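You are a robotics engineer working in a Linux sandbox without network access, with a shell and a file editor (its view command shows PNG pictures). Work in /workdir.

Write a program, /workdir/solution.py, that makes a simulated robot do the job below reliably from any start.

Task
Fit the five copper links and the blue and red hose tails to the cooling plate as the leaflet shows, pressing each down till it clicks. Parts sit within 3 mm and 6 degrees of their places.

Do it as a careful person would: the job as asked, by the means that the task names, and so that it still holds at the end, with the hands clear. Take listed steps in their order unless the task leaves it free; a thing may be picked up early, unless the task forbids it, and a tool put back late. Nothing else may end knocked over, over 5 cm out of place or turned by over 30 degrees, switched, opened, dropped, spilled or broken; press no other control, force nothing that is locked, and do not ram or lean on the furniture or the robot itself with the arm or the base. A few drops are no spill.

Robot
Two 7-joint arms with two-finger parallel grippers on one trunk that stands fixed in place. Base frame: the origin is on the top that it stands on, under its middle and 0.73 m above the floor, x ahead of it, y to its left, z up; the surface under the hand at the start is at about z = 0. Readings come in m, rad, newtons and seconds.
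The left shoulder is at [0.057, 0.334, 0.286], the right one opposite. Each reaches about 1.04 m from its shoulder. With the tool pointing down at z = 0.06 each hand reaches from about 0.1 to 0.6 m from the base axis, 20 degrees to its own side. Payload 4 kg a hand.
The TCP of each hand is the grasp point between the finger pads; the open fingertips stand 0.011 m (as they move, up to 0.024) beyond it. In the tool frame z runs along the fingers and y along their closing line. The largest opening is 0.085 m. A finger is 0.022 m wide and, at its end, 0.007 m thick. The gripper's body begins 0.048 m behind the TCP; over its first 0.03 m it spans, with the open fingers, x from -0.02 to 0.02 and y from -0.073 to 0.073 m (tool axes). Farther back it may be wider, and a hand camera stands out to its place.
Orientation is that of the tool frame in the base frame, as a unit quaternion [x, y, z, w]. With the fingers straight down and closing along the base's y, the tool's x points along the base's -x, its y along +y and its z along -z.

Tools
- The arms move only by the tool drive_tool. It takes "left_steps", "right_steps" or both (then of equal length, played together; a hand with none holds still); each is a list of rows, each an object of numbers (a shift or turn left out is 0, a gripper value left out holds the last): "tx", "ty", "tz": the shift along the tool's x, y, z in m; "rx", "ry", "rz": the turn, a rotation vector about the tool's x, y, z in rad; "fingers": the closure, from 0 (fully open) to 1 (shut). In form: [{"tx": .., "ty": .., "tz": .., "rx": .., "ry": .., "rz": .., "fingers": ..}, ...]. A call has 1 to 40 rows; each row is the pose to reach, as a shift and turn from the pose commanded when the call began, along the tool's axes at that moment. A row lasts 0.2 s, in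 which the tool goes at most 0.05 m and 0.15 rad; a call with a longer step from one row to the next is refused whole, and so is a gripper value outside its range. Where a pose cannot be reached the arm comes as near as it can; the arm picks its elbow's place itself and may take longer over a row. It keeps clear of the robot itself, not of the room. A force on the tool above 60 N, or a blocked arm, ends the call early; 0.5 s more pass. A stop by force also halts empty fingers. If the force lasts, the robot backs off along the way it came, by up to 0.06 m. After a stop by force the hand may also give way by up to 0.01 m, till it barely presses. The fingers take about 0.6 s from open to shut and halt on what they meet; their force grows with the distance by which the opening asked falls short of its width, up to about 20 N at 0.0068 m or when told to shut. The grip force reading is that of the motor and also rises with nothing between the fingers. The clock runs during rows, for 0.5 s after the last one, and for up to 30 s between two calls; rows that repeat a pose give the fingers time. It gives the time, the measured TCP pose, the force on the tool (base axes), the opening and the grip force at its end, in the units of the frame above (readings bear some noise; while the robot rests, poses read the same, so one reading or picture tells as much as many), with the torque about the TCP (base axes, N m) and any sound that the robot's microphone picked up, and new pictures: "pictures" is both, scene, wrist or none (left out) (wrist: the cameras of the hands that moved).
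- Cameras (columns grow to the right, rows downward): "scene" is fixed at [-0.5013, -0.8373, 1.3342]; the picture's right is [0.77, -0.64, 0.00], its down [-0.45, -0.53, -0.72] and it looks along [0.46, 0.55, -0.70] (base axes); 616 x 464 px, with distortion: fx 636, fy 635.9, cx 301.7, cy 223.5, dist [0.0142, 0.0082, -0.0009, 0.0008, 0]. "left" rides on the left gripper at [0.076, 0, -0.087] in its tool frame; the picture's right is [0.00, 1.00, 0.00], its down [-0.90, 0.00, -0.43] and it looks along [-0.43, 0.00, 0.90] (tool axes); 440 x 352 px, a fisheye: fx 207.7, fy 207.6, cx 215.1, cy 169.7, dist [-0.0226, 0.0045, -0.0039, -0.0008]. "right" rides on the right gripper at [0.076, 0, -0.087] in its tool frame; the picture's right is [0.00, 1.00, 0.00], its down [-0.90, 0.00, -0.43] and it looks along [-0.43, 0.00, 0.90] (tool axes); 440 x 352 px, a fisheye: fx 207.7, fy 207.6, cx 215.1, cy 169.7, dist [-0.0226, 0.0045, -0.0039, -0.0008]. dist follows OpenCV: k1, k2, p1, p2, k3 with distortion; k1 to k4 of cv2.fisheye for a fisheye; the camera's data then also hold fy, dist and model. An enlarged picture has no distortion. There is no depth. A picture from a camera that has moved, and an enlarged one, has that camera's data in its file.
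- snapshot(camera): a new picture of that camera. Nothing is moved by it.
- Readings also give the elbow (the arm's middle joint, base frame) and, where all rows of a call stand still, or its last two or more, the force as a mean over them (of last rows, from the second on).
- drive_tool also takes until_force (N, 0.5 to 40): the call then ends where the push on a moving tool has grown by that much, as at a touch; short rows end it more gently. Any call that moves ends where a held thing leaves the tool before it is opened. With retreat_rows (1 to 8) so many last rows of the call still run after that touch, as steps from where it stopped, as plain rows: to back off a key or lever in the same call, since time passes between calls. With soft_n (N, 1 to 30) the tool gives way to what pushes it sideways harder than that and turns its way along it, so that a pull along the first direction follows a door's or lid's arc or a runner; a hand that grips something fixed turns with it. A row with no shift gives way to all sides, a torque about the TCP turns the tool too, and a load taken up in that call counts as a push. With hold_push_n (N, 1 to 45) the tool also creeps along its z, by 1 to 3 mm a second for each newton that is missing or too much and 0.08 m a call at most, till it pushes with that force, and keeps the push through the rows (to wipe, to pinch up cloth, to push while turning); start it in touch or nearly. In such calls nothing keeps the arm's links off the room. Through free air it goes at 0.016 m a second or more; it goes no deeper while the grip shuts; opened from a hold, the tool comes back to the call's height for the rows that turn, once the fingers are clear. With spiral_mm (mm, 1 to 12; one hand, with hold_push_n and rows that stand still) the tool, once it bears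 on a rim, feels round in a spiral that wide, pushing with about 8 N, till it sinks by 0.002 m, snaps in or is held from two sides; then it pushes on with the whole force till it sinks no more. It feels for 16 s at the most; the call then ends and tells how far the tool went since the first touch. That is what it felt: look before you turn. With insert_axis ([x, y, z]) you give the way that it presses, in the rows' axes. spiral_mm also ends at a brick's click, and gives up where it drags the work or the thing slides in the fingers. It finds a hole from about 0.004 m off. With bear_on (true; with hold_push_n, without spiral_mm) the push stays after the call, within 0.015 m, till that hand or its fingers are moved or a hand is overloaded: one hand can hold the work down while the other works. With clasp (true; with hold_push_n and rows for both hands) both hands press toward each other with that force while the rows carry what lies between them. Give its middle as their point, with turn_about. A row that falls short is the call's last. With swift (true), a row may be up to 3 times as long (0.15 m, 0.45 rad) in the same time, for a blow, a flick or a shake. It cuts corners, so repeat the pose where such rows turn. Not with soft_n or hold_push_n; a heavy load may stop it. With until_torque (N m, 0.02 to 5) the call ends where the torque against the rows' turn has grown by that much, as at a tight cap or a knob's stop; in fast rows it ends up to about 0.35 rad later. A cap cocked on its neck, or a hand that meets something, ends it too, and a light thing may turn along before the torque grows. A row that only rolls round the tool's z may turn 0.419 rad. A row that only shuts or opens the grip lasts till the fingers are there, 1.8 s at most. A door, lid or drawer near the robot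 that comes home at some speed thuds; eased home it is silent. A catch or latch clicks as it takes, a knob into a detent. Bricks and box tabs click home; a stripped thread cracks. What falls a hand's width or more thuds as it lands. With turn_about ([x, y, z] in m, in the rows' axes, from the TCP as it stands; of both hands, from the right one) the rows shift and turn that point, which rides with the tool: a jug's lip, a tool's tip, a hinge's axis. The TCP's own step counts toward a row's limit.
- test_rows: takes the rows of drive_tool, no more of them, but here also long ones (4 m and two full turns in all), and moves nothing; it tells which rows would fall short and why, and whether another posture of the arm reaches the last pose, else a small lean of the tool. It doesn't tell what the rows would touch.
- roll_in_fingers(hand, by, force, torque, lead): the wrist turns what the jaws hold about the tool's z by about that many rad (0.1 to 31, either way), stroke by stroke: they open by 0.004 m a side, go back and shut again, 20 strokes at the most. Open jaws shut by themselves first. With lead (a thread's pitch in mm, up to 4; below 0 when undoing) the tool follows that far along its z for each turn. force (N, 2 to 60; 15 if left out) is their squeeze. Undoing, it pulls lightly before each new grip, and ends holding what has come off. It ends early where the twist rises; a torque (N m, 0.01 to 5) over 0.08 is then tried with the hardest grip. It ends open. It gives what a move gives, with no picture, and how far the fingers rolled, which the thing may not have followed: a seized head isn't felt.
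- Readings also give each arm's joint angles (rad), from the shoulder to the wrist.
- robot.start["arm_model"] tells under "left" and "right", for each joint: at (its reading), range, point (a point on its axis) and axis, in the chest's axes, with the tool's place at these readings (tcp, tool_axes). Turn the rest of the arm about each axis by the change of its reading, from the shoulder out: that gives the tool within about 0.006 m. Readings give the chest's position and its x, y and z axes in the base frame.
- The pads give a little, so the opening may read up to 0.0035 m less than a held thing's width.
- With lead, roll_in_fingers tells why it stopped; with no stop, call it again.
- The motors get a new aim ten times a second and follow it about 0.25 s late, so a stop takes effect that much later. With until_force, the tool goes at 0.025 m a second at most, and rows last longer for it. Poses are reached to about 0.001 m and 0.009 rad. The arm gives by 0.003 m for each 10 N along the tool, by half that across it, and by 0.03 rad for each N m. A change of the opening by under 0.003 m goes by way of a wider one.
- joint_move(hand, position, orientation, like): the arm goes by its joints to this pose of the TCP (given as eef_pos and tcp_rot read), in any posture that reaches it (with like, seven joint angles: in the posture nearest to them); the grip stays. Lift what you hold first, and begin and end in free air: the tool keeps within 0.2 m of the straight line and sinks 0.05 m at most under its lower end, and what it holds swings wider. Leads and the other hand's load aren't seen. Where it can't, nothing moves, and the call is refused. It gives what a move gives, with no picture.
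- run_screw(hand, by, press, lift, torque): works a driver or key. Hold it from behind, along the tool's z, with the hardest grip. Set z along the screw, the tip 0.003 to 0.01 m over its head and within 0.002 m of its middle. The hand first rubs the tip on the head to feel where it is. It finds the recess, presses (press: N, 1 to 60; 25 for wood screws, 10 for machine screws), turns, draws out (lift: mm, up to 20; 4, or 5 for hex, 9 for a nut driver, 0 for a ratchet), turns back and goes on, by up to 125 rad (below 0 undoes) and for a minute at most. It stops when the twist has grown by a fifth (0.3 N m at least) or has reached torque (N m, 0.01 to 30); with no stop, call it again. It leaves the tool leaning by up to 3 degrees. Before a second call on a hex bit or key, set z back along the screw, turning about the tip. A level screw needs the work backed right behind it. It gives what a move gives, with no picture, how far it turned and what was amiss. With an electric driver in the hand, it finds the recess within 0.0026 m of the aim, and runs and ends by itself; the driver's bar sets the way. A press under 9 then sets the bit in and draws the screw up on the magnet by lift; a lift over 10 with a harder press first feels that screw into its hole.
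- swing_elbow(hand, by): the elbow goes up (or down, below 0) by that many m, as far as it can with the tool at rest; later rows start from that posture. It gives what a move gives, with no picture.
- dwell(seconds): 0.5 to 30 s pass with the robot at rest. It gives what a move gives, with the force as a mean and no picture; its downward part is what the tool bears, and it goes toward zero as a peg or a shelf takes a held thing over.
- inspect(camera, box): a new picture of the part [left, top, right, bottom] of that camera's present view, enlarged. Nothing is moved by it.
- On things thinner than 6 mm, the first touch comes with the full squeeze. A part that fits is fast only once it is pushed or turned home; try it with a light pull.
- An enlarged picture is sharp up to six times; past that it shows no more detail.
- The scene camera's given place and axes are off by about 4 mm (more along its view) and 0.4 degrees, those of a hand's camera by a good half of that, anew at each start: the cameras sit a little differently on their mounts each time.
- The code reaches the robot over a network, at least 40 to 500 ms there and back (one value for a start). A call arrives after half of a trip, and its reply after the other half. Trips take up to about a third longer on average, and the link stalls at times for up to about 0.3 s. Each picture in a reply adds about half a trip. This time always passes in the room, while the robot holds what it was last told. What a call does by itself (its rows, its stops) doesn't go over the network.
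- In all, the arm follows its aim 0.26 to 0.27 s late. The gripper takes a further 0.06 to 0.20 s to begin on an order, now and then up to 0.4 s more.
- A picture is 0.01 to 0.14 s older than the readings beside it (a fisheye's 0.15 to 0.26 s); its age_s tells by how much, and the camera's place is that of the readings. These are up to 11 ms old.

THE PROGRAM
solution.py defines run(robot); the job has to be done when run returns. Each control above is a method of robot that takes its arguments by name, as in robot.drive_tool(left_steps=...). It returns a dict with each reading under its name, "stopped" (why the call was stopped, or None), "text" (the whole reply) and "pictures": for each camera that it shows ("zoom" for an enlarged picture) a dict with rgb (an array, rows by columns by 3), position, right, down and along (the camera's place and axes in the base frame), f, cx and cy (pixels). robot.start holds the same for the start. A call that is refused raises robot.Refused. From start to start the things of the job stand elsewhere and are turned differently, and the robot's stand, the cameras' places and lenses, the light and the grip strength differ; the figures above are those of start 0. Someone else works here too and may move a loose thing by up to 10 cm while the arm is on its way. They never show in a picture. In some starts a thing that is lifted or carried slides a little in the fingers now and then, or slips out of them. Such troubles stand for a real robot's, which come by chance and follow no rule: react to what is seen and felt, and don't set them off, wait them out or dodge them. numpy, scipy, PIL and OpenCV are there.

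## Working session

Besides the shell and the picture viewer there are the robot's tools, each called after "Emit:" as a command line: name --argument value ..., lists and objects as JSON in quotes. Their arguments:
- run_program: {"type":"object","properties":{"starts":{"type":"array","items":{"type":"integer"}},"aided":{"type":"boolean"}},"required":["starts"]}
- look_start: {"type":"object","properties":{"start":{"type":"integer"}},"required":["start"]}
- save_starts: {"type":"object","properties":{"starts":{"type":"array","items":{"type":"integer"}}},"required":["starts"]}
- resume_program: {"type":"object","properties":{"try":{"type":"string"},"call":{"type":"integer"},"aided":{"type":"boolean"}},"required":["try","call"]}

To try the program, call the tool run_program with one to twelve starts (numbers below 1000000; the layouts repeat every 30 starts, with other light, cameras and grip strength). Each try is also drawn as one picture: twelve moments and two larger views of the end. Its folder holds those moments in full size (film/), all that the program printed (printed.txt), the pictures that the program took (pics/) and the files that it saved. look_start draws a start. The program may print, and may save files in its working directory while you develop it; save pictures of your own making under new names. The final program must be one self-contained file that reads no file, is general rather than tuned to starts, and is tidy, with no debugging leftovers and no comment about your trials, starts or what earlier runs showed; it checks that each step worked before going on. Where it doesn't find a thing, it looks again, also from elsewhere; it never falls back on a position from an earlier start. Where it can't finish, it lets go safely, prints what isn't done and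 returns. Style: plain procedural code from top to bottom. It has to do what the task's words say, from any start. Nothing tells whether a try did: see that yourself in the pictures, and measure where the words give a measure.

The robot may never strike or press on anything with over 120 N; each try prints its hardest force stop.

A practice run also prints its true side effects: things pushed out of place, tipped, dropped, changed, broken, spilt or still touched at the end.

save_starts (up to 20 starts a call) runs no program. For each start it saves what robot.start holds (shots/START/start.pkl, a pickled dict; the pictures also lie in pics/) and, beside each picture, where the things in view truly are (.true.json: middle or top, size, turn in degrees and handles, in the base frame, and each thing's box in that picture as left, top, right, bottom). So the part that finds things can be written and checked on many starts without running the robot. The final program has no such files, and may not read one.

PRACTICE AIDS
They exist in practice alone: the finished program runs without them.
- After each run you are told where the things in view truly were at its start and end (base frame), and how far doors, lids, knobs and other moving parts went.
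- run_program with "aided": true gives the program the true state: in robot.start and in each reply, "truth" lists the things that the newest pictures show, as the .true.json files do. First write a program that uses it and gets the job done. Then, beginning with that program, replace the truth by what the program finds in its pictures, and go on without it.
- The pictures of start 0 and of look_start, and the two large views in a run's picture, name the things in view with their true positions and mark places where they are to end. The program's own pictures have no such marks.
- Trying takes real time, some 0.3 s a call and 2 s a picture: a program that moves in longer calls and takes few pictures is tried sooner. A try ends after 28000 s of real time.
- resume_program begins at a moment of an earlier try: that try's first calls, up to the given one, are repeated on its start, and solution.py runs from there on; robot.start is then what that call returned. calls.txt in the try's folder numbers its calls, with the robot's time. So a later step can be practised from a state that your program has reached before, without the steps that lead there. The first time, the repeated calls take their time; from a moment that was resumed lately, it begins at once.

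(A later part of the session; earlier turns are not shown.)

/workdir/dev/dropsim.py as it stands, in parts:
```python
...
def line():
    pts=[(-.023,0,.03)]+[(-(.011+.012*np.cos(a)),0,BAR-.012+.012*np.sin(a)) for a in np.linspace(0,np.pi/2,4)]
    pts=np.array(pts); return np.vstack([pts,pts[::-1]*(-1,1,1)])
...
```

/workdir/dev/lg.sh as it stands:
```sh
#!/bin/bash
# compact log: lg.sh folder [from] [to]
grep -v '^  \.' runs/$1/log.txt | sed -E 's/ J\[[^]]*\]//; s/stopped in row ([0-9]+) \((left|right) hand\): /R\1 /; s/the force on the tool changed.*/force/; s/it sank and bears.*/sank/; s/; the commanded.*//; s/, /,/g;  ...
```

Emit:
run_program --starts '[224,163,164,165,166,167,168,169,170,171]' --aided true

```text
start 224: the program ran to its end; ended at 587 s after 238 calls; force stops 0; side effects: none; picture: runs/024_start224/film.png
truly, at the start (base frame, m): copper link middle [0.475, 0.33, 0.037], turned 37.0 degrees; copper link middle [0.19, 0.241, 0.03], turned -124.0 degrees; copper link middle [0.45, -0.031, 0.042], turned -89.0 degrees; copper link middle [0.164, -0.061, 0.009], turned 114.0 degrees; copper link middle [0.178, -0.216, 0.03], turned 119.0 degrees; blue hose tail middle [0.268, -0.166, 0.038], turned -71.0 degrees; red hose tail middle [0.314, -0.203, 0.038], turned 160.0 degrees; leaflet middle [0.607, -0.019, 0.133], turned -93.0 degrees; cooling kit board middle [0.343, 0.055, 0.018], turned -90.0 degrees; cooling plate middle [0.313, 0.055, 0.042], turned -90.0 degrees; blue t-shirt middle [0.605, -0.342, 0.044]; orange polishing cloth middle [0.566, 0.501, 0.021]
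truly, at the end (base frame, m): copper link middle [0.279, 0.055, 0.084], turned -90.0 degrees; copper link middle [0.279, 0.147, 0.084], turned -90.0 degrees; copper link middle [0.347, 0.101, 0.084], turned -90.0 degrees; copper link middle [0.279, -0.037, 0.084], turned 90.0 degrees; copper link middle [0.347, 0.009, 0.084], turned 90.0 degrees; blue hose tail middle [0.347, 0.17, 0.081], turned -56.0 degrees; red hose tail middle [0.347, -0.06, 0.081], turned 71.0 degrees; orange polishing cloth middle [0.566, 0.501, 0.021]; blue t-shirt middle [0.605, -0.342, 0.044]; leaflet middle [0.607, -0.019, 0.133], turned -93.0 degrees; cooling plate middle [0.313, 0.055, 0.042], turned -90.0 degrees; cooling kit board middle [0.343, 0.055, 0.018], turned -90.0 degrees
All seven parts are home.

start 163: the program ran to its end; ended at 408 s after 196 calls; force stops 0; side effects: none; picture: runs/024_start163/film.png
truly, at the start (base frame, m): copper link middle [0.182, 0.245, 0.03], turned 121.0 degrees; copper link middle [0.182, 0.061, 0.03], turned -81.0 degrees; copper link middle [0.282, 0.24, 0.042], turned -50.0 degrees; copper link middle [0.191, -0.074, 0.03], turned 106.0 degrees; copper link middle [0.452, -0.338, 0.042], turned 104.0 degrees; blue hose tail middle [0.353, -0.189, 0.038], turned -34.0 degrees; red hose tail middle [0.313, -0.295, 0.038], turned 91.0 degrees; leaflet middle [0.592, 0.023, 0.133], turned -89.0 degrees; cooling plate middle [0.313, 0.005, 0.042], turned -90.0 degrees; cooling kit board middle [0.343, 0.005, 0.018], turned -90.0 degrees; blue t-shirt middle [0.605, -0.392, 0.044]; display kit board middle [0.543, -0.13, 0.768], turned -90.0 degrees
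truly, at the end (base frame, m): copper link middle [0.279, -0.087, 0.084], turned 90.0 degrees; copper link middle [0.347, 0.051, 0.084], turned -90.0 degrees; copper link middle [0.279, 0.005, 0.084], turned -90.0 degrees; copper link middle [0.347, -0.041, 0.084], turned 90.0 degrees; copper link middle [0.279, 0.097, 0.084], turned -90.0 degrees; blue hose tail middle [0.347, 0.12, 0.081], turned -67.0 degrees; red hose tail middle [0.347, -0.11, 0.081], turned 31.0 degrees; orange polishing cloth middle [0.566, 0.451, 0.021]; blue t-shirt middle [0.605, -0.392, 0.044]; cooling plate middle [0.313, 0.005, 0.042], turned -90.0 degrees; leaflet middle [0.592, 0.023, 0.133], turned -89.0 degrees; cooling kit board middle [0.343, 0.005, 0.018], turned -90.0 degrees
All seven parts are home.

start 164: the program ran to its end; ended at 536 s after 250 calls; force stops 0; side effects: none; picture: runs/024_start164/film.png
truly, at the start (base frame, m): copper link middle [0.475, 0.33, 0.037], turned 37.0 degrees; copper link middle [0.19, 0.241, 0.03], turned -124.0 degrees; copper link middle [0.45, -0.031, 0.042], turned -89.0 degrees; copper link middle [0.164, -0.061, 0.009], turned 114.0 degrees; copper link middle [0.178, -0.216, 0.03], turned 119.0 degrees; blue hose tail middle [0.268, -0.166, 0.038], turned -71.0 degrees; red hose tail middle [0.314, -0.203, 0.038], turned 160.0 degrees; blue t-shirt middle [0.605, -0.342, 0.044]; cooling plate middle [0.313, 0.055, 0.042], turned -90.0 degrees; cooling kit board middle [0.343, 0.055, 0.018], turned -90.0 degrees; leaflet middle [0.607, -0.018, 0.133], turned -93.0 degrees
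truly, at the end (base frame, m): copper link middle [0.279, 0.055, 0.084], turned -90.0 degrees; copper link middle [0.279, 0.147, 0.084], turned -90.0 degrees; copper link middle [0.347, 0.101, 0.084], turned -90.0 degrees; copper link middle [0.279, -0.037, 0.084], turned -90.0 degrees; copper link middle [0.347, 0.009, 0.084], turned 90.0 degrees; blue hose tail middle [0.347, 0.17, 0.081], turned -55.0 degrees; red hose tail middle [0.347, -0.06, 0.081], turned 70.0 degrees; orange polishing cloth middle [0.566, 0.501, 0.021]; blue t-shirt middle [0.605, -0.342, 0.044]; leaflet middle [0.607, -0.018, 0.133], turned -93.0 degrees; cooling plate middle [0.313, 0.055, 0.042], turned -90.0 degrees; cooling kit board middle [0.343, 0.055, 0.018], turned -90.0 degrees
All seven parts are home.

start 165: the program ran to its end; ended at 504 s after 232 calls; force stops 0; side effects: none; picture: runs/024_start165/film.png
truly, at the start (base frame, m): copper link middle [0.17, 0.035, 0.03], turned -41.0 degrees; copper link middle [0.435, 0.222, 0.042], turned 119.0 degrees; copper link middle [0.227, 0.313, 0.042], turned -103.0 degrees; copper link middle [0.215, -0.202, 0.037], turned -32.0 degrees; copper link middle [0.159, -0.159, 0.009], turned 125.0 degrees; blue hose tail middle [0.41, 0.066, 0.038], turned 93.0 degrees; red hose tail middle [0.283, -0.332, 0.038], turned 125.0 degrees; leaflet middle [0.611, -0.023, 0.133], turned -96.0 degrees; cooling plate middle [0.313, 0.005, 0.042], turned -90.0 degrees; cooling kit board middle [0.343, 0.005, 0.018], turned -90.0 degrees; blue t-shirt middle [0.605, -0.392, 0.044]; display kit board middle [0.543, -0.13, 0.768], turned -90.0 degrees
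truly, at the end (base frame, m): copper link middle [0.347, -0.041, 0.084], turned -90.0 degrees; copper link middle [0.347, 0.051, 0.084], turned 90.0 degrees; copper link middle [0.279, 0.005, 0.084], turned -90.0 degrees; copper link middle [0.279, 0.097, 0.084], turned -89.0 degrees; copper link middle [0.279, -0.087, 0.084], turned 90.0 degrees; blue hose tail middle [0.347, 0.12, 0.081], turned 169.0 degrees; red hose tail middle [0.347, -0.11, 0.081], turned 77.0 degrees; orange polishing cloth middle [0.566, 0.451, 0.021]; blue t-shirt middle [0.605, -0.392, 0.044]; cooling plate middle [0.313, 0.005, 0.042], turned -90.0 degrees; cooling kit board middle [0.343, 0.005, 0.018], turned -90.0 degrees; leaflet middle [0.611, -0.023, 0.133], turned -96.0 degrees
All seven parts are home.

start 166: the program ran to its end; ended at 561 s after 243 calls; force stops 0; side effects: none; picture: runs/024_start166/film.png
truly, at the start (base frame, m): copper link middle [0.177, 0.309, 0.042], turned 54.0 degrees; copper link middle [0.282, 0.332, 0.042], turned 61.0 degrees; copper link middle [0.116, 0.23, 0.03], turned 112.0 degrees; copper link middle [0.379, -0.115, 0.042], turned -112.0 degrees; copper link middle [0.118, -0.106, 0.03], turned -1.0 degrees; blue hose tail middle [0.118, 0.031, 0.009], turned 101.0 degrees; red hose tail middle [0.333, -0.284, 0.038], turned 40.0 degrees; leaflet middle [0.574, 0.065, 0.133], turned -88.0 degrees; cooling kit board middle [0.293, 0.055, 0.018], turned -90.0 degrees; cooling plate middle [0.263, 0.055, 0.042], turned -90.0 degrees; orange polishing cloth middle [0.516, 0.501, 0.021]; blue t-shirt middle [0.555, -0.342, 0.044]
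truly, at the end (base frame, m): copper link middle [0.229, -0.037, 0.084], turned 90.0 degrees; copper link middle [0.229, 0.147, 0.084], turned 90.0 degrees; copper link middle [0.229, 0.055, 0.084], turned 90.0 degrees; copper link middle [0.297, 0.101, 0.084], turned -90.0 degrees; copper link middle [0.297, 0.009, 0.084], turned 90.0 degrees; blue hose tail middle [0.297, 0.17, 0.081], turned 52.0 degrees; red hose tail middle [0.297, -0.06, 0.081], turned -36.0 degrees; orange polishing cloth middle [0.516, 0.501, 0.021]; blue t-shirt middle [0.555, -0.342, 0.044]; cooling plate middle [0.263, 0.055, 0.042], turned -90.0 degrees; cooling kit board middle [0.293, 0.055, 0.018], turned -90.0 degrees
All seven parts are home.

start 167: the program ran to its end; ended at 631 s after 266 calls; force stops 0; side effects: none; picture: runs/024_start167/film.png
truly, at the start (base frame, m): copper link middle [0.108, 0.183, 0.009], turned 118.0 degrees; copper link middle [0.139, -0.091, 0.03], turned -59.0 degrees; copper link middle [0.133, 0.038, 0.03], turned 133.0 degrees; copper link middle [0.238, -0.325, 0.042], turned -171.0 degrees; copper link middle [0.264, -0.254, 0.042], turned 53.0 degrees; blue hose tail middle [0.135, -0.177, 0.026], turned -8.0 degrees; red hose tail middle [0.376, -0.261, 0.038], turned -147.0 degrees; leaflet middle [0.568, 0.093, 0.133], turned -91.0 degrees; blue t-shirt middle [0.555, -0.442, 0.044]; cooling kit board middle [0.293, -0.045, 0.018], turned -90.0 degrees; cooling plate middle [0.263, -0.045, 0.042], turned -90.0 degrees
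truly, at the end (base frame, m): copper link middle [0.229, -0.137, 0.084], turned -90.0 degrees; copper link middle [0.297, 0.001, 0.084], turned -90.0 degrees; copper link middle [0.229, 0.047, 0.084], turned 90.0 degrees; copper link middle [0.229, -0.045, 0.084], turned -90.0 degrees; copper link middle [0.297, -0.091, 0.084], turned 90.0 degrees; blue hose tail middle [0.297, 0.07, 0.081], turned 7.0 degrees; red hose tail middle [0.297, -0.16, 0.081], turned 138.0 degrees; orange polishing cloth middle [0.516, 0.401, 0.021]; blue t-shirt middle [0.555, -0.442, 0.044]; leaflet middle [0.568, 0.093, 0.133], turned -91.0 degrees; cooling plate middle [0.263, -0.045, 0.042], turned -90.0 degrees; cooling kit board middle [0.293, -0.045, 0.018], turned -90.0 degrees
All seven parts are home.

start 168: the program ran to its end; ended at 559 s after 232 calls; force stops 0; side effects: none; picture: runs/024_start168/film.png
truly, at the start (base frame, m): copper link middle [0.146, 0.068, 0.03], turned -86.0 degrees; copper link middle [0.378, 0.068, 0.042], turned -158.0 degrees; copper link middle [0.113, 0.175, 0.009], turned 74.0 degrees; copper link middle [0.383, -0.32, 0.042], turned 28.0 degrees; copper link middle [0.16, -0.072, 0.037], turned -112.0 degrees; blue hose tail middle [0.394, -0.185, 0.038], turned -77.0 degrees; red hose tail middle [0.357, 0.0, 0.038], turned 179.0 degrees; leaflet middle [0.555, -0.05, 0.133], turned -93.0 degrees; cooling plate middle [0.263, 0.005, 0.042], turned -90.0 degrees; cooling kit board middle [0.293, 0.005, 0.018], turned -90.0 degrees; orange polishing cloth middle [0.516, 0.451, 0.021]; blue t-shirt middle [0.555, -0.392, 0.044]
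truly, at the end (base frame, m): copper link middle [0.229, 0.097, 0.084], turned -90.0 degrees; copper link middle [0.297, -0.041, 0.084], turned -90.0 degrees; copper link middle [0.229, -0.087, 0.084], turned -91.0 degrees; copper link middle [0.297, 0.051, 0.084], turned 90.0 degrees; copper link middle [0.229, 0.005, 0.084], turned -90.0 degrees; blue hose tail middle [0.297, 0.12, 0.081], turned -107.0 degrees; red hose tail middle [0.297, -0.11, 0.081], turned -122.0 degrees; orange polishing cloth middle [0.516, 0.451, 0.021]; blue t-shirt middle [0.555, -0.392, 0.044]; leaflet middle [0.555, -0.05, 0.133], turned -93.0 degrees; cooling plate middle [0.263, 0.005, 0.042], turned -90.0 degrees; cooling kit board middle [0.293, 0.005, 0.018], turned -90.0 degrees
All seven parts are home.

start 169: the program ran to its end; ended at 414 s after 197 calls; force stops 0; side effects: none; picture: runs/024_start169/film.png
truly, at the start (base frame, m): copper link middle [0.206, 0.245, 0.037], turned 124.0 degrees; copper link middle [0.191, 0.333, 0.037], turned 21.0 degrees; copper link middle [0.374, 0.294, 0.042], turned 105.0 degrees; copper link middle [0.239, -0.235, 0.042], turned -43.0 degrees; copper link middle [0.3, -0.145, 0.042], turned 77.0 degrees; blue hose tail middle [0.198, 0.106, 0.026], turned 143.0 degrees; red hose tail middle [0.375, -0.295, 0.038], turned 93.0 degrees; leaflet middle [0.604, 0.122, 0.133], turned -90.0 degrees; orange polishing cloth middle [0.566, 0.501, 0.021]; cooling plate middle [0.313, 0.055, 0.042], turned -90.0 degrees; cooling kit board middle [0.343, 0.055, 0.018], turned -90.0 degrees; blue t-shirt middle [0.605, -0.342, 0.044]; display kit board middle [0.543, -0.08, 0.768], turned -90.0 degrees
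truly, at the end (base frame, m): copper link middle [0.279, 0.055, 0.084], turned 90.0 degrees; copper link middle [0.279, -0.037, 0.084], turned 90.0 degrees; copper link middle [0.347, 0.009, 0.084], turned 90.0 degrees; copper link middle [0.279, 0.147, 0.084], turned -90.0 degrees; copper link middle [0.347, 0.101, 0.084], turned 90.0 degrees; blue hose tail middle [0.347, 0.17, 0.081], turned -108.0 degrees; red hose tail middle [0.347, -0.06, 0.081], turned 33.0 degrees; orange polishing cloth middle [0.566, 0.501, 0.021]; blue t-shirt middle [0.605, -0.342, 0.044]; leaflet middle [0.604, 0.122, 0.133], turned -90.0 degrees; cooling plate middle [0.313, 0.055, 0.042], turned -90.0 degrees; cooling kit board middle [0.343, 0.055, 0.018], turned -90.0 degrees
All seven parts are home.

start 170: the program ran to its end; ended at 442 s after 209 calls; force stops 0; side effects: none; picture: runs/024_start170/film.png
truly, at the start (base frame, m): copper link middle [0.439, 0.114, 0.042], turned 128.0 degrees; copper link middle [0.188, 0.299, 0.03], turned -78.0 degrees; copper link middle [0.288, 0.312, 0.042], turned -3.0 degrees; copper link middle [0.423, -0.331, 0.042], turned 120.0 degrees; copper link middle [0.255, -0.292, 0.042], turned 18.0 degrees; blue hose tail middle [0.503, -0.235, 0.026], turned -106.0 degrees; red hose tail middle [0.165, -0.209, 0.026], turned -121.0 degrees; leaflet middle [0.587, 0.041, 0.133], turned -90.0 degrees; cooling plate middle [0.313, 0.005, 0.042], turned -90.0 degrees; cooling kit board middle [0.343, 0.005, 0.018], turned -90.0 degrees; blue t-shirt middle [0.605, -0.392, 0.044]; orange polishing cloth middle [0.566, 0.451, 0.021]
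truly, at the end (base frame, m): copper link middle [0.347, 0.051, 0.084], turned 90.0 degrees; copper link middle [0.279, -0.087, 0.084], turned -90.0 degrees; copper link middle [0.279, 0.097, 0.084], turned -90.0 degrees; copper link middle [0.347, -0.041, 0.084], turned -90.0 degrees; copper link middle [0.279, 0.005, 0.084], turned 90.0 degrees; blue hose tail middle [0.347, 0.12, 0.081], turned -107.0 degrees; red hose tail middle [0.347, -0.11, 0.081], turned 149.0 degrees; orange polishing cloth middle [0.566, 0.451, 0.021]; blue t-shirt middle [0.605, -0.392, 0.044]; leaflet middle [0.587, 0.041, 0.133], turned -90.0 degrees; cooling plate middle [0.313, 0.005, 0.042], turned -90.0 degrees; cooling kit board middle [0.343, 0.005, 0.018], turned -90.0 degrees
All seven parts are home.

start 171: the program ran to its end; ended at 629 s after 289 calls; force stops 0; side effects: none; picture: runs/024_start171/film.png
truly, at the start (base frame, m): copper link middle [0.209, -0.007, 0.037], turned 115.0 degrees; copper link middle [0.302, 0.172, 0.042], turned -77.0 degrees; copper link middle [0.435, 0.19, 0.042], turned 38.0 degrees; copper link middle [0.232, -0.368, 0.042], turned -11.0 degrees; copper link middle [0.417, -0.134, 0.042], turned 142.0 degrees; blue hose tail middle [0.448, -0.415, 0.038], turned -23.0 degrees; red hose tail middle [0.434, -0.25, 0.038], turned -139.0 degrees; leaflet middle [0.605, -0.1, 0.133], turned -95.0 degrees; cooling plate middle [0.313, -0.095, 0.042], turned -90.0 degrees; cooling kit board middle [0.343, -0.095, 0.018], turned -90.0 degrees; blue t-shirt middle [0.605, -0.492, 0.044]; orange polishing cloth middle [0.566, 0.351, 0.021]
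truly, at the end (base frame, m): copper link middle [0.279, -0.187, 0.084], turned -90.0 degrees; copper link middle [0.347, -0.049, 0.084], turned -90.0 degrees; copper link middle [0.279, -0.003, 0.084], turned -90.0 degrees; copper link middle [0.279, -0.095, 0.084], turned 90.0 degrees; copper link middle [0.347, -0.141, 0.084], turned -90.0 degrees; blue hose tail middle [0.347, 0.02, 0.081], turned -64.0 degrees; red hose tail middle [0.347, -0.21, 0.081], turned 145.0 degrees; orange polishing cloth middle [0.566, 0.351, 0.021]; blue t-shirt middle [0.605, -0.492, 0.044]; cooling plate middle [0.313, -0.095, 0.042], turned -90.0 degrees; cooling kit board middle [0.343, -0.095, 0.018], turned -90.0 degrees
A part slipped out of the right hand; looking for it.
All seven parts are home.
```

```bash
cd /workdir; cat > solution.py <<'E'
def run(robot):
    print(robot.start["text"][:1300])
E
```

```text
(no output)
```

Emit:
resume_program --try "023_start224" --call 213

```text
start 224: the program ran to its end; ended at 518 s after 0 calls; force stops 0; side effects: water link is still touched; picture: runs/025_start224/film.png
truly, at the start (base frame, m): copper link middle [0.475, 0.33, 0.037], turned 37.0 degrees; copper link middle [0.19, 0.241, 0.03], turned -124.0 degrees; copper link middle [0.45, -0.031, 0.042], turned -89.0 degrees; copper link middle [0.164, -0.061, 0.009], turned 114.0 degrees; copper link middle [0.178, -0.216, 0.03], turned 119.0 degrees; blue hose tail middle [0.268, -0.166, 0.038], turned -71.0 degrees; red hose tail middle [0.314, -0.203, 0.038], turned 160.0 degrees; leaflet middle [0.607, -0.019, 0.133], turned -93.0 degrees; cooling kit board middle [0.343, 0.055, 0.018], turned -90.0 degrees; cooling plate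 middle [0.313, 0.055, 0.042], turned -90.0 degrees; blue t-shirt middle [0.605, -0.342, 0.044]; orange polishing cloth middle [0.566, 0.501, 0.021]
truly, at the end (base frame, m): copper link middle [0.28, 0.059, 0.084], turned -89.0 degrees; copper link middle [0.279, 0.151, 0.084], turned -89.0 degrees; copper link middle [0.348, 0.106, 0.084], turned -89.0 degrees; copper link middle [0.278, -0.037, 0.105], turned -90.0 degrees; copper link middle [0.349, 0.014, 0.084], turned 91.0 degrees; blue hose tail middle [0.347, 0.175, 0.081], turned -57.0 degrees; red hose tail middle [0.35, -0.055, 0.081], turned 72.0 degrees; cooling plate middle [0.314, 0.059, 0.042], turned -89.0 degrees; cooling kit board middle [0.343, 0.055, 0.018], turned -90.0 degrees; orange polishing cloth middle [0.566, 0.501, 0.021]; leaflet middle [0.607, -0.019, 0.133], turned -93.0 degrees
time_s: 518.0
left_eef_pos: [0.3731, 0.4254, 0.2604]
left_tcp_rot: [0.956, 0.0, -0.002, 0.294]
left_wrist_force: [-0.1, 0.7, 0.2]
left_moment: [-0.01, 0.0, -0.01]
left_grip_width: 0.0397
left_grip_force: 0.0
left_joint angles: [-0.953, 0.379, -0.328, 1.758, -0.356, 1.408, 0.752]
left_elbow: [0.1438, 0.4586, 0.6777]
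right_eef_pos: [0.2784, -0.0369, 0.1326]
right_tcp_rot: [0.706, 0.708, -0.006, -0.002]
right_wrist_force: [-0.3, -0.2, -1.7]
right_moment: [0.02, 0.01, 0.03]
right_grip_width: 0.0095
right_grip_force: 28.1
right_joint angles: [0.567, 0.436, -0.473, 2.009, 0.271, 0.77, 0.375]
right_elbow: [0.2118, -0.2429, 0.6706]
right joints allow a turn about the tool's z of: [4.887, -3.665]
chest position: [-0.0002, 0.0001, 0.2858]
chest axes: [[1.0, 0.0, 0.0], [0.0, 1.0, 0.0], [0.0, 0.0, 1.0]]
```

Emit:
resume_program --try "023_start224" --call 214

```text
start 224: the program ran to its end; ended at 525 s after 0 calls; force stops 0; side effects: water link is still touched; picture: runs/026_start224/film.png
truly, at the start (base frame, m): copper link middle [0.475, 0.33, 0.037], turned 37.0 degrees; copper link middle [0.19, 0.241, 0.03], turned -124.0 degrees; copper link middle [0.45, -0.031, 0.042], turned -89.0 degrees; copper link middle [0.164, -0.061, 0.009], turned 114.0 degrees; copper link middle [0.178, -0.216, 0.03], turned 119.0 degrees; blue hose tail middle [0.268, -0.166, 0.038], turned -71.0 degrees; red hose tail middle [0.314, -0.203, 0.038], turned 160.0 degrees; leaflet middle [0.607, -0.019, 0.133], turned -93.0 degrees; cooling kit board middle [0.343, 0.055, 0.018], turned -90.0 degrees; cooling plate middle [0.313, 0.055, 0.042], turned -90.0 degrees; blue t-shirt middle [0.605, -0.342, 0.044]; orange polishing cloth middle [0.566, 0.501, 0.021]
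truly, at the end (base frame, m): copper link middle [0.28, 0.059, 0.084], turned -89.0 degrees; copper link middle [0.279, 0.151, 0.084], turned -89.0 degrees; copper link middle [0.348, 0.106, 0.084], turned -89.0 degrees; copper link middle [0.281, -0.033, 0.084], turned -90.0 degrees; copper link middle [0.349, 0.014, 0.084], turned 91.0 degrees; blue hose tail middle [0.347, 0.175, 0.081], turned -57.0 degrees; red hose tail middle [0.35, -0.055, 0.081], turned 72.0 degrees; cooling plate middle [0.314, 0.059, 0.042], turned -89.0 degrees; cooling kit board middle [0.343, 0.055, 0.018], turned -90.0 degrees; orange polishing cloth middle [0.566, 0.501, 0.021]; leaflet middle [0.607, -0.019, 0.133], turned -93.0 degrees
time_s: 525.3
left_eef_pos: [0.3731, 0.4254, 0.2604]
left_tcp_rot: [0.956, 0.0, -0.002, 0.294]
left_wrist_force: [-0.1, 0.7, 0.2]
left_mean force: [-0.04, -0.01, -0.02]
left_moment: [0.01, 0.01, 0.0]
left_grip_width: 0.0396
left_grip_force: 0.0
left_joint angles: [-0.953, 0.379, -0.328, 1.758, -0.356, 1.408, 0.752]
left_elbow: [0.1433, 0.4587, 0.6795]
right_eef_pos: [0.2815, -0.0333, 0.1113]
right_tcp_rot: [0.705, 0.71, 0.0, -0.005]
right_wrist_force: [0.0, 1.2, 1.1]
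right_mean force: [-0.69, -0.22, 5.07]
right_moment: [-0.04, -0.02, 0.0]
right_grip_width: 0.0095
right_grip_force: 27.7
right_joint angles: [0.585, 0.478, -0.449, 2.032, 0.304, 0.693, 0.353]
right_elbow: [0.2269, -0.2268, 0.6635]
right joints allow a turn about the tool's z of: [4.887, -3.665]
the right tool went since the first touch: [0.0027, 0.0034, -0.0181]
chest position: [-0.0002, 0.0001, 0.2858]
chest axes: [[1.0, 0.0, 0.0], [0.0, 1.0, 0.0], [0.0, 0.0, 1.0]]
heard: snap
stopped in row 5 (right hand): it sank and bears again, or is held from two sides; the commanded pose is now the measured one
```

```bash
cd /workdir && cp solution_final_v8.py solution.py
```

```text
(no output)
```

```bash
cd /workdir; cat > solution.py <<'E'
def run(robot):
    print("\n".join(line for line in robot.start["text"].splitlines() if not line.startswith(("right", "chest"))))
E
```

```text
(no output)
```

Emit:
resume_program --try "023_start224" --call 184

```text
start 224: the program ran to its end; ended at 447 s after 0 calls; force stops 0; side effects: water link is still touched; picture: runs/027_start224/film.png
truly, at the start (base frame, m): copper link middle [0.475, 0.33, 0.037], turned 37.0 degrees; copper link middle [0.19, 0.241, 0.03], turned -124.0 degrees; copper link middle [0.45, -0.031, 0.042], turned -89.0 degrees; copper link middle [0.164, -0.061, 0.009], turned 114.0 degrees; copper link middle [0.178, -0.216, 0.03], turned 119.0 degrees; blue hose tail middle [0.268, -0.166, 0.038], turned -71.0 degrees; red hose tail middle [0.314, -0.203, 0.038], turned 160.0 degrees; leaflet middle [0.607, -0.019, 0.133], turned -93.0 degrees; cooling kit board middle [0.343, 0.055, 0.018], turned -90.0 degrees; cooling plate middle [0.313, 0.055, 0.042],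 turned -90.0 degrees; blue t-shirt middle [0.605, -0.342, 0.044]; orange polishing cloth middle [0.566, 0.501, 0.021]
truly, at the end (base frame, m): copper link middle [0.279, 0.055, 0.084], turned -90.0 degrees; copper link middle [0.279, 0.147, 0.084], turned -90.0 degrees; copper link middle [0.347, 0.101, 0.084], turned -90.0 degrees; copper link middle [0.164, -0.061, 0.009], turned 114.0 degrees; copper link middle [0.347, 0.009, 0.084], turned 90.0 degrees; blue hose tail middle [0.347, 0.17, 0.081], turned -58.0 degrees; red hose tail middle [0.347, -0.06, 0.081], turned 71.0 degrees; cooling plate middle [0.313, 0.055, 0.042], turned -90.0 degrees; cooling kit board middle [0.343, 0.055, 0.018], turned -90.0 degrees; blue t-shirt middle [0.605, -0.342, 0.044]; leaflet middle [0.607, -0.019, 0.133], turned -93.0 degrees
time_s: 447.0
left_eef_pos: [0.1784, -0.0797, 0.0308]
left_tcp_rot: [-0.2, 0.94, 0.061, 0.27]
left_wrist_force: [0.0, 0.4, 0.3]
left_mean force: [-0.04, -0.17, 0.02]
left_moment: [0.0, 0.01, 0.0]
left_grip_width: 0.0188
left_grip_force: 27.7
left_joint angles: [1.674, 0.853, 0.063, 1.745, 0.572, 0.911, 0.656]
left_elbow: [0.0323, 0.0137, 0.5635]
left joints allow a turn about the tool's z of: [2.793, -0.698]
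```

Emit:
resume_program --try "023_start224" --call 189

```text
start 224: the program ran to its end; ended at 460 s after 0 calls; force stops 0; side effects: water link is still touched; picture: runs/028_start224/film.png
truly, at the start (base frame, m): copper link middle [0.475, 0.33, 0.037], turned 37.0 degrees; copper link middle [0.19, 0.241, 0.03], turned -124.0 degrees; copper link middle [0.45, -0.031, 0.042], turned -89.0 degrees; copper link middle [0.164, -0.061, 0.009], turned 114.0 degrees; copper link middle [0.178, -0.216, 0.03], turned 119.0 degrees; blue hose tail middle [0.268, -0.166, 0.038], turned -71.0 degrees; red hose tail middle [0.314, -0.203, 0.038], turned 160.0 degrees; leaflet middle [0.607, -0.019, 0.133], turned -93.0 degrees; cooling kit board middle [0.343, 0.055, 0.018], turned -90.0 degrees; cooling plate middle [0.313, 0.055, 0.042], turned -90.0 degrees; blue t-shirt middle [0.605, -0.342, 0.044]; orange polishing cloth middle [0.566, 0.501, 0.021]
truly, at the end (base frame, m): copper link middle [0.279, 0.055, 0.084], turned -90.0 degrees; copper link middle [0.279, 0.147, 0.084], turned -90.0 degrees; copper link middle [0.347, 0.101, 0.084], turned -90.0 degrees; copper link middle [0.3, -0.411, 0.059], turned -179.0 degrees; copper link middle [0.347, 0.009, 0.084], turned 90.0 degrees; blue hose tail middle [0.347, 0.17, 0.081], turned -58.0 degrees; red hose tail middle [0.347, -0.06, 0.081], turned 71.0 degrees; blue t-shirt middle [0.605, -0.342, 0.044]; cooling plate middle [0.313, 0.055, 0.042], turned -90.0 degrees; cooling kit board middle [0.343, 0.055, 0.018], turned -90.0 degrees
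time_s: 459.7
left_eef_pos: [0.3232, -0.3899, 0.0511]
left_tcp_rot: [0.597, -0.595, 0.382, 0.378]
left_wrist_force: [-0.1, 0.7, -1.1]
left_mean force: [-0.1, -0.04, -1.33]
left_moment: [0.04, -0.02, 0.0]
left_grip_width: 0.0188
left_grip_force: 27.7
left_joint angles: [0.756, 1.201, -0.463, 1.573, 0.625, -0.562, 0.143]
left_elbow: [0.3483, 0.0657, 0.4425]
left joints allow a turn about the tool's z of: [4.538, -5.934]
```

```bash
cd /workdir && cp solution_final_v8.py solution.py; bash dev/lg.sh 024_start224 | tail -70
```

```text
SURVEY 55 t140 l[476,330,36]T22m0.94 l[191,242,30]T0m0.97 l[179,-215,31]T0m0.93 l[452,-30,42]T0m0.94 l[164,-61,7]T98m0.90 b[269,-166,41]T0m0.88 r[315,-202,41]T0m0.87 NOT
PLAN 55 t140 link [452,-30,42] T0 right seat [347,101,54] cost 0.2 slant 0 lean 0 tw 0.9/0.6 w9/29
 before 59 link [0.98] shift [-0.4,1.4,-0.6] turn [-0,0.8,-0.3] | [0.2,0.1,-1.2] yaw 0.3 tilt 0.8/0
 held 66 link [0.99 0.95] shift [-1.3,-0.1,-0.4] turn [-0.2,0.3,-0.1] | [-0.3,-0.1,0.2] yaw -0.1 tilt 0.3/0
  ! 69 t181 drive r n5 {'hp': 10} p[347.1,102.1,112.7] w0.0099 F[-0.8,0.1,0.8] snap R5 sank
 seat off [-0.2,-0.2,-0.2] [-0.2,0.2,0.3] snap ouch: [-0.0005,0,-0.001]
  ! 70 t183 drive r n7 {'uf': 4} p[347.1,102.1,112.7] w0.0099 F[-0.6,-1.5,-0.5]  R4 force
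seated
PLAN 72 t187 link [179,-215,31] T0 left seat [347,9,54] cost 2.2 slant 28 lean 28 tw 0.0/-0.9 w9/29
 before 78 link [0.95] shift [1.1,-0.8,-1.4] turn [-0.4,0.3,-1.1] | [0.4,-0.3,-0.4] yaw -0.3 tilt 0.5/0
 held 87 link [0.98 0.96] shift [-0.2,-11.4,3.3] turn [-28.1,-0.8,0.2] | [0,-0.1,-0.7] yaw 0.2 tilt 28.0/29
  ! 90 t232 drive l n5 {'hp': 10} p[347,8.3,112.6] w0.0096 F[-0.7,-1.6,0.2] snap R5 sank
 seat off [-0.2,-0,0.5] [-0.1,-0,-0.1] snap : [-0.0003,0.0001,-0.0009]
  ! 91 t234 drive l n8 {'uf': 4} p[347,8.3,112.6] w0.0096 F[0.7,0,-0.8]  R4 force
seated
PLAN 93 t238 blue [269,-166,41] T0 left seat [347,170,54] cost 1.1 slant 15 lean 15 tw 1.5/1.1 w10/30
 before 99 blue [0.98] shift [-0.2,-0.6,0.2] turn [-0.8,-0.1,-0.3] | [0.2,0.1,0.1] yaw 0.0 tilt 0.8/0
 held 108 blue [0.95 0.92] shift [-0,-0.2,0.6] turn [-2,0,-1.6] | [0.3,-0.3,-0.1] yaw 0.0 tilt 2.4/0
  ! 111 t279 drive l n5 {'hp': 10} p[351.4,174.7,111] w0.0105 F[0.5,-1,0.3] snap R5 sank
 seat off [0.4,0.8,0.1] [-0.1,0.1,0.2] snap h: [0.0004,0.0007,-0.0008]
  ! 112 t281 drive l n8 {'uf': 4} p[351.4,174.7,111] w0.0105 F[-0.2,0,-0.7]  R3 force
seated
PLAN 114 t285 red [315,-202,41] T0 right seat [347,-60,54] cost 0.5 slant 0 lean 0 tw 0.0/-1.8 w10/30
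 before 120 red [0.98] shift [-0.3,-0.5,-0.1] turn [-0.8,-0.4,-0.2] | [0.5,0.5,-0.3] yaw 0.0 tilt 0.9/0
 held 128 red [0.97 0.97] shift [-0,0.5,1.5] turn [-0.9,-0.1,-0.1] | [0.2,-0.2,0.4] yaw 0.0 tilt 0.9/0
  ! 131 t325 drive r n5 {'hp': 10} p[346.9,-59.6,108.5] w0.0108 F[-0.7,-0.8,0.1] snap R5 sank
 seat off [0.2,-0.2,0] [-0,0,0.1] snap  [-0.0002,-0.0007,-0.0008]
  ! 132 t327 drive r n8 {'uf': 4} p[346.9,-59.6,108.5] w0.0108 F[-0.1,0.1,-0.7]  R3 force
seated
PLAN 134 t331 link [191,242,30] T0 left seat [279,147,54] cost 2.3 slant 28 lean 28 tw -1.6/-1.1 w9/29
 before 140 link [0.98] shift [1,0.2,-1.2] turn [-0.1,0.4,0.5] | [0.2,-0,-1.2] yaw -0.4 tilt 0.4/0
 held 147 link [0.96 0.95] shift [-0.9,-11.5,2.7] turn [-27.8,-0.3,0.2] | [-0.2,-0.3,-0.3] yaw 0.1 tilt 28.0/29
  ! 150 t374 drive l n5 {'hp': 10} p[279.1,145.8,112.6] w0.0094 F[0.8,-0.3,-0.7] snap R5 sank
 seat off [0.1,-0.3,-0] [-0.2,-0.2,-0.2] snap : [-0.0007,0.0005,-0.0008]
  ! 151 t375 drive l n8 {'uf': 4} p[279.1,145.8,112.6] w0.0094 F[-0.9,-0.8,-0.6]  R3 force
seated
PLAN 153 t379 link [476,330,36] T22 left seat [279,55,54] cost 2.5 slant 21 lean 1 tw 0.7/-0.9 w9/29
 before 158 link [0.94] shift [-1,0.4,0.3] turn [1.5,-0,-1.5] | [0.3,-0.2,-0.9] yaw 0.1 tilt 23.3/24
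 held 168 link [0.98 0.94] shift [-0.2,-5.5,1.1] turn [-13.5,-0.6,0.3] | [-0,-0.3,0.1] yaw 0.5 tilt 13.3/14
  ! 171 t420 drive l n5 {'hp': 10} p[279.1,55.8,112] w0.0096 F[-0.1,-1.6,-0.3] snap R5 sank
 seat off [0.8,0.1,0.1] [-0.3,-0.9,-0.1] snap : [-0.0006,0.0002,-0.0008]
  ! 172 t421 drive l n7 {'uf': 4} p[279.1,55.8,112] w0.0096 F[0,1.4,-0.2]  R3 force
seated
PLAN 174 t426 link [164,-61,7] T98 right lie [380,-160,24] cost 3.3 slant 98 lean 1 tw -0.8/1.1 w20/40
 before 180 link [0.95] shift [-0.5,-0.4,0.7] turn [-0.2,-0.3,-0.4] | [-0.4,-0.2,-1.8] yaw 0.5 tilt 97.8/98
 held 188 link [0.95 0.89] shift [0,-2.3,-0.6] turn [0.1,0.1,-0.7] | [-0.4,0.6,-0.4] yaw -0.2 tilt 98.0/98
  ! 191 t474 drive r n21 {'uf': 2.5} p[356.5,-175.1,38.2] w0.0189 F[0.8,-0.5,0.9]  R7 force
set down
PLAN 193 t478 link [380,-190,21] T98 right stand [360,-190,12] cost 3.7 slant 57 lean 41 tw -1.4/2.0 w20/40
 before 198 link [0.98] shift [-0.5,0.2,-0.3] turn [0.3,-0,0] | [0.2,0.6,-0.2] yaw -0.1 tilt 97.7/98
 held 212 link [0.94 0.91] shift [0.1,0.7,2.5] turn [0.4,0.3,0] | [-0.5,1.3,0.4] yaw 0.1 tilt 0.7/1
  ! 215 t530 drive r n20 {'uf': 2.5} p[382.4,-209.2,36.9] w0.0188 F[0.3,0.3,0]  R7 force
set down
PLAN 217 t534 link [360,-190,43] T0 right seat [279,-37,54] cost 0.4 slant 0 lean 0 tw -0.5/0.6 w9/29
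 before 222 link [0.99] shift [-0.1,-0.6,-1.2] turn [-0.2,-0.3,-0.3] | [0.5,0.4,-0.9] yaw 0.4 tilt 0.3/0
 held 230 link [0.98 0.93] shift [-0.7,-0,1.2] turn [-0.1,-0.1,-0.1] | [0,0.4,0.2] yaw -0.1 tilt 0.2/1
  ! 233 t574 drive r n5 {'hp': 10} p[279.1,-36.2,111.6] w0.0096 F[0.1,-1.3,0.3] snap R5 sank
 seat off [0.1,0.1,0.4] [-0.1,-0.1,0.1] snap h: [0.0003,-0.0007,-0.001]
  ! 234 t576 drive r n8 {'uf': 4} p[279.1,-36.2,111.6] w0.0096 F[0.9,-0.4,-0.3]  R3 force
seated
```

```bash
cd /workdir && cat > solution.py <<'E'
def run(robot):
    print("\n".join(line for line in robot.start["text"].splitlines() if not line.startswith(("right", "chest"))))
E
```

```text
(no output)
```

Emit:
resume_program --try "023_start224" --call 198

```text
start 224: the program ran to its end; ended at 481 s after 0 calls; force stops 0; side effects: none; picture: runs/029_start224/film.png
truly, at the start (base frame, m): copper link middle [0.475, 0.33, 0.037], turned 37.0 degrees; copper link middle [0.19, 0.241, 0.03], turned -124.0 degrees; copper link middle [0.45, -0.031, 0.042], turned -89.0 degrees; copper link middle [0.164, -0.061, 0.009], turned 114.0 degrees; copper link middle [0.178, -0.216, 0.03], turned 119.0 degrees; blue hose tail middle [0.268, -0.166, 0.038], turned -71.0 degrees; red hose tail middle [0.314, -0.203, 0.038], turned 160.0 degrees; leaflet middle [0.607, -0.019, 0.133], turned -93.0 degrees; cooling kit board middle [0.343, 0.055, 0.018], turned -90.0 degrees; cooling plate middle [0.313, 0.055, 0.042], turned -90.0 degrees; blue t-shirt middle [0.605, -0.342, 0.044]; orange polishing cloth middle [0.566, 0.501, 0.021]
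truly, at the end (base frame, m): copper link middle [0.28, 0.059, 0.084], turned -89.0 degrees; copper link middle [0.279, 0.151, 0.084], turned -89.0 degrees; copper link middle [0.348, 0.106, 0.084], turned -89.0 degrees; copper link middle [0.379, -0.209, 0.042], turned -180.0 degrees; copper link middle [0.349, 0.014, 0.084], turned 91.0 degrees; blue hose tail middle [0.347, 0.175, 0.081], turned -57.0 degrees; red hose tail middle [0.35, -0.055, 0.081], turned 72.0 degrees; leaflet middle [0.607, -0.019, 0.133], turned -93.0 degrees; cooling plate middle [0.314, 0.059, 0.042], turned -89.0 degrees; cooling kit board middle [0.343, 0.055, 0.018], turned -90.0 degrees; blue t-shirt middle [0.605, -0.342, 0.044]
time_s: 480.4
left_eef_pos: [0.4032, -0.1359, 0.2117]
left_tcp_rot: [-0.595, 0.601, -0.376, -0.377]
left_wrist_force: [-0.1, 0.7, 0.2]
left_mean force: [-0.15, -0.01, 0.02]
left_moment: [0.01, 0.01, 0.0]
left_grip_width: 0.0396
left_grip_force: 0.0
left_joint angles: [0.049, 0.75, -0.649, 2.018, 1.408, -0.559, -0.398]
left_elbow: [0.3433, 0.3227, 0.5975]
left joints allow a turn about the tool's z of: [3.491, -5.76]
```

```bash
cd /workdir && cp solution_final_v8.py solution.py; ls runs | tail -3
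```

```text
027_start224
028_start224
029_start224
```

View /workdir/runs/028_start224/film.png

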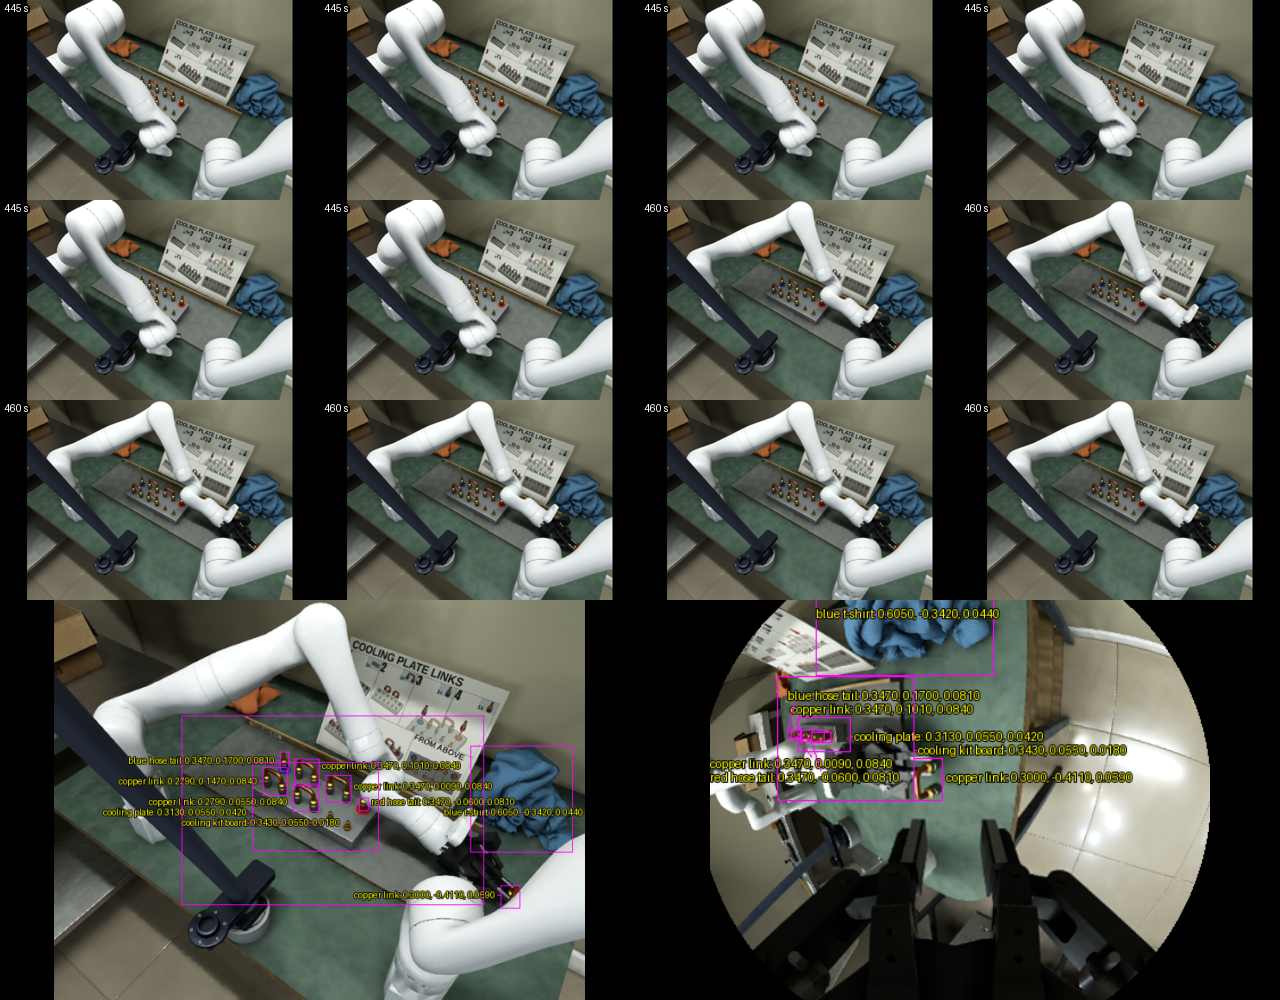

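```bash
cd /workdir && cat > solution.py <<'E'
def run(robot):
    print("\n".join(line for line in robot.start["text"].splitlines() if not line.startswith(("right", "chest"))))
E
```

```text
(no output)
```

Emit:
resume_program --try "023_start224" --call 193

```text
start 224: the program ran to its end; ended at 468 s after 0 calls; force stops 0; side effects: water link is still touched; picture: runs/030_start224/film.png
truly, at the start (base frame, m): copper link middle [0.475, 0.33, 0.037], turned 37.0 degrees; copper link middle [0.19, 0.241, 0.03], turned -124.0 degrees; copper link middle [0.45, -0.031, 0.042], turned -89.0 degrees; copper link middle [0.164, -0.061, 0.009], turned 114.0 degrees; copper link middle [0.178, -0.216, 0.03], turned 119.0 degrees; blue hose tail middle [0.268, -0.166, 0.038], turned -71.0 degrees; red hose tail middle [0.314, -0.203, 0.038], turned 160.0 degrees; leaflet middle [0.607, -0.019, 0.133], turned -93.0 degrees; cooling kit board middle [0.343, 0.055, 0.018], turned -90.0 degrees; cooling plate middle [0.313, 0.055, 0.042], turned -90.0 degrees; blue t-shirt middle [0.605, -0.342, 0.044]; orange polishing cloth middle [0.566, 0.501, 0.021]
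truly, at the end (base frame, m): copper link middle [0.279, 0.055, 0.084], turned -90.0 degrees; copper link middle [0.279, 0.147, 0.084], turned -90.0 degrees; copper link middle [0.347, 0.101, 0.084], turned -90.0 degrees; copper link middle [0.381, -0.21, 0.094], turned -180.0 degrees; copper link middle [0.347, 0.009, 0.084], turned 90.0 degrees; blue hose tail middle [0.347, 0.17, 0.081], turned -58.0 degrees; red hose tail middle [0.347, -0.06, 0.081], turned 71.0 degrees; blue t-shirt middle [0.605, -0.342, 0.044]; leaflet middle [0.607, -0.019, 0.133], turned -93.0 degrees; cooling kit board middle [0.343, 0.055, 0.018], turned -90.0 degrees; cooling plate middle [0.313, 0.055, 0.042], turned -90.0 degrees
time_s: 467.4
left_eef_pos: [0.4036, -0.1888, 0.0856]
left_tcp_rot: [-0.597, 0.598, -0.378, -0.378]
left_wrist_force: [-0.1, 0.7, -1.1]
left_mean force: [-0.11, 0.01, -1.34]
left_moment: [0.04, -0.02, 0.0]
left_grip_width: 0.0188
left_grip_force: 27.7
left_joint angles: [0.257, 1.063, -0.513, 1.927, 1.068, -0.639, 0.044]
left_elbow: [0.4153, 0.2427, 0.4945]
left joints allow a turn about the tool's z of: [4.189, -6.109]
```

Emit:
resume_program --try "023_start224" --call 196

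```text
start 224: the program ran to its end; ended at 475 s after 0 calls; force stops 0; side effects: none; picture: runs/031_start224/film.png
truly, at the start (base frame, m): copper link middle [0.475, 0.33, 0.037], turned 37.0 degrees; copper link middle [0.19, 0.241, 0.03], turned -124.0 degrees; copper link middle [0.45, -0.031, 0.042], turned -89.0 degrees; copper link middle [0.164, -0.061, 0.009], turned 114.0 degrees; copper link middle [0.178, -0.216, 0.03], turned 119.0 degrees; blue hose tail middle [0.268, -0.166, 0.038], turned -71.0 degrees; red hose tail middle [0.314, -0.203, 0.038], turned 160.0 degrees; leaflet middle [0.607, -0.019, 0.133], turned -93.0 degrees; cooling kit board middle [0.343, 0.055, 0.018], turned -90.0 degrees; cooling plate middle [0.313, 0.055, 0.042], turned -90.0 degrees; blue t-shirt middle [0.605, -0.342, 0.044]; orange polishing cloth middle [0.566, 0.501, 0.021]
truly, at the end (base frame, m): copper link middle [0.279, 0.055, 0.084], turned -90.0 degrees; copper link middle [0.279, 0.147, 0.084], turned -90.0 degrees; copper link middle [0.347, 0.101, 0.084], turned -90.0 degrees; copper link middle [0.379, -0.209, 0.042], turned -180.0 degrees; copper link middle [0.347, 0.009, 0.084], turned 90.0 degrees; blue hose tail middle [0.347, 0.17, 0.081], turned -58.0 degrees; red hose tail middle [0.347, -0.06, 0.081], turned 71.0 degrees; cooling kit board middle [0.343, 0.055, 0.018], turned -90.0 degrees; blue t-shirt middle [0.605, -0.342, 0.044]; cooling plate middle [0.313, 0.055, 0.042], turned -90.0 degrees; leaflet middle [0.607, -0.019, 0.133], turned -93.0 degrees
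time_s: 475.0
left_eef_pos: [0.4022, -0.1885, 0.0334]
left_tcp_rot: [-0.595, 0.599, -0.381, -0.377]
left_wrist_force: [-0.1, 0.7, 0.2]
left_mean force: [-0.11, -0.04, -0.03]
left_moment: [0.01, 0.01, 0.0]
left_grip_width: 0.0396
left_grip_force: 0.0
left_joint angles: [0.283, 1.185, -0.466, 1.894, 1.033, -0.705, 0.155]
left_elbow: [0.4343, 0.2277, 0.4485]
left joints allow a turn about the tool's z of: [4.363, -6.109]
```

```bash
cd /workdir && cp solution_final_v8.py solution.py; ls runs | tail -3
```

```text
029_start224
030_start224
031_start224
```

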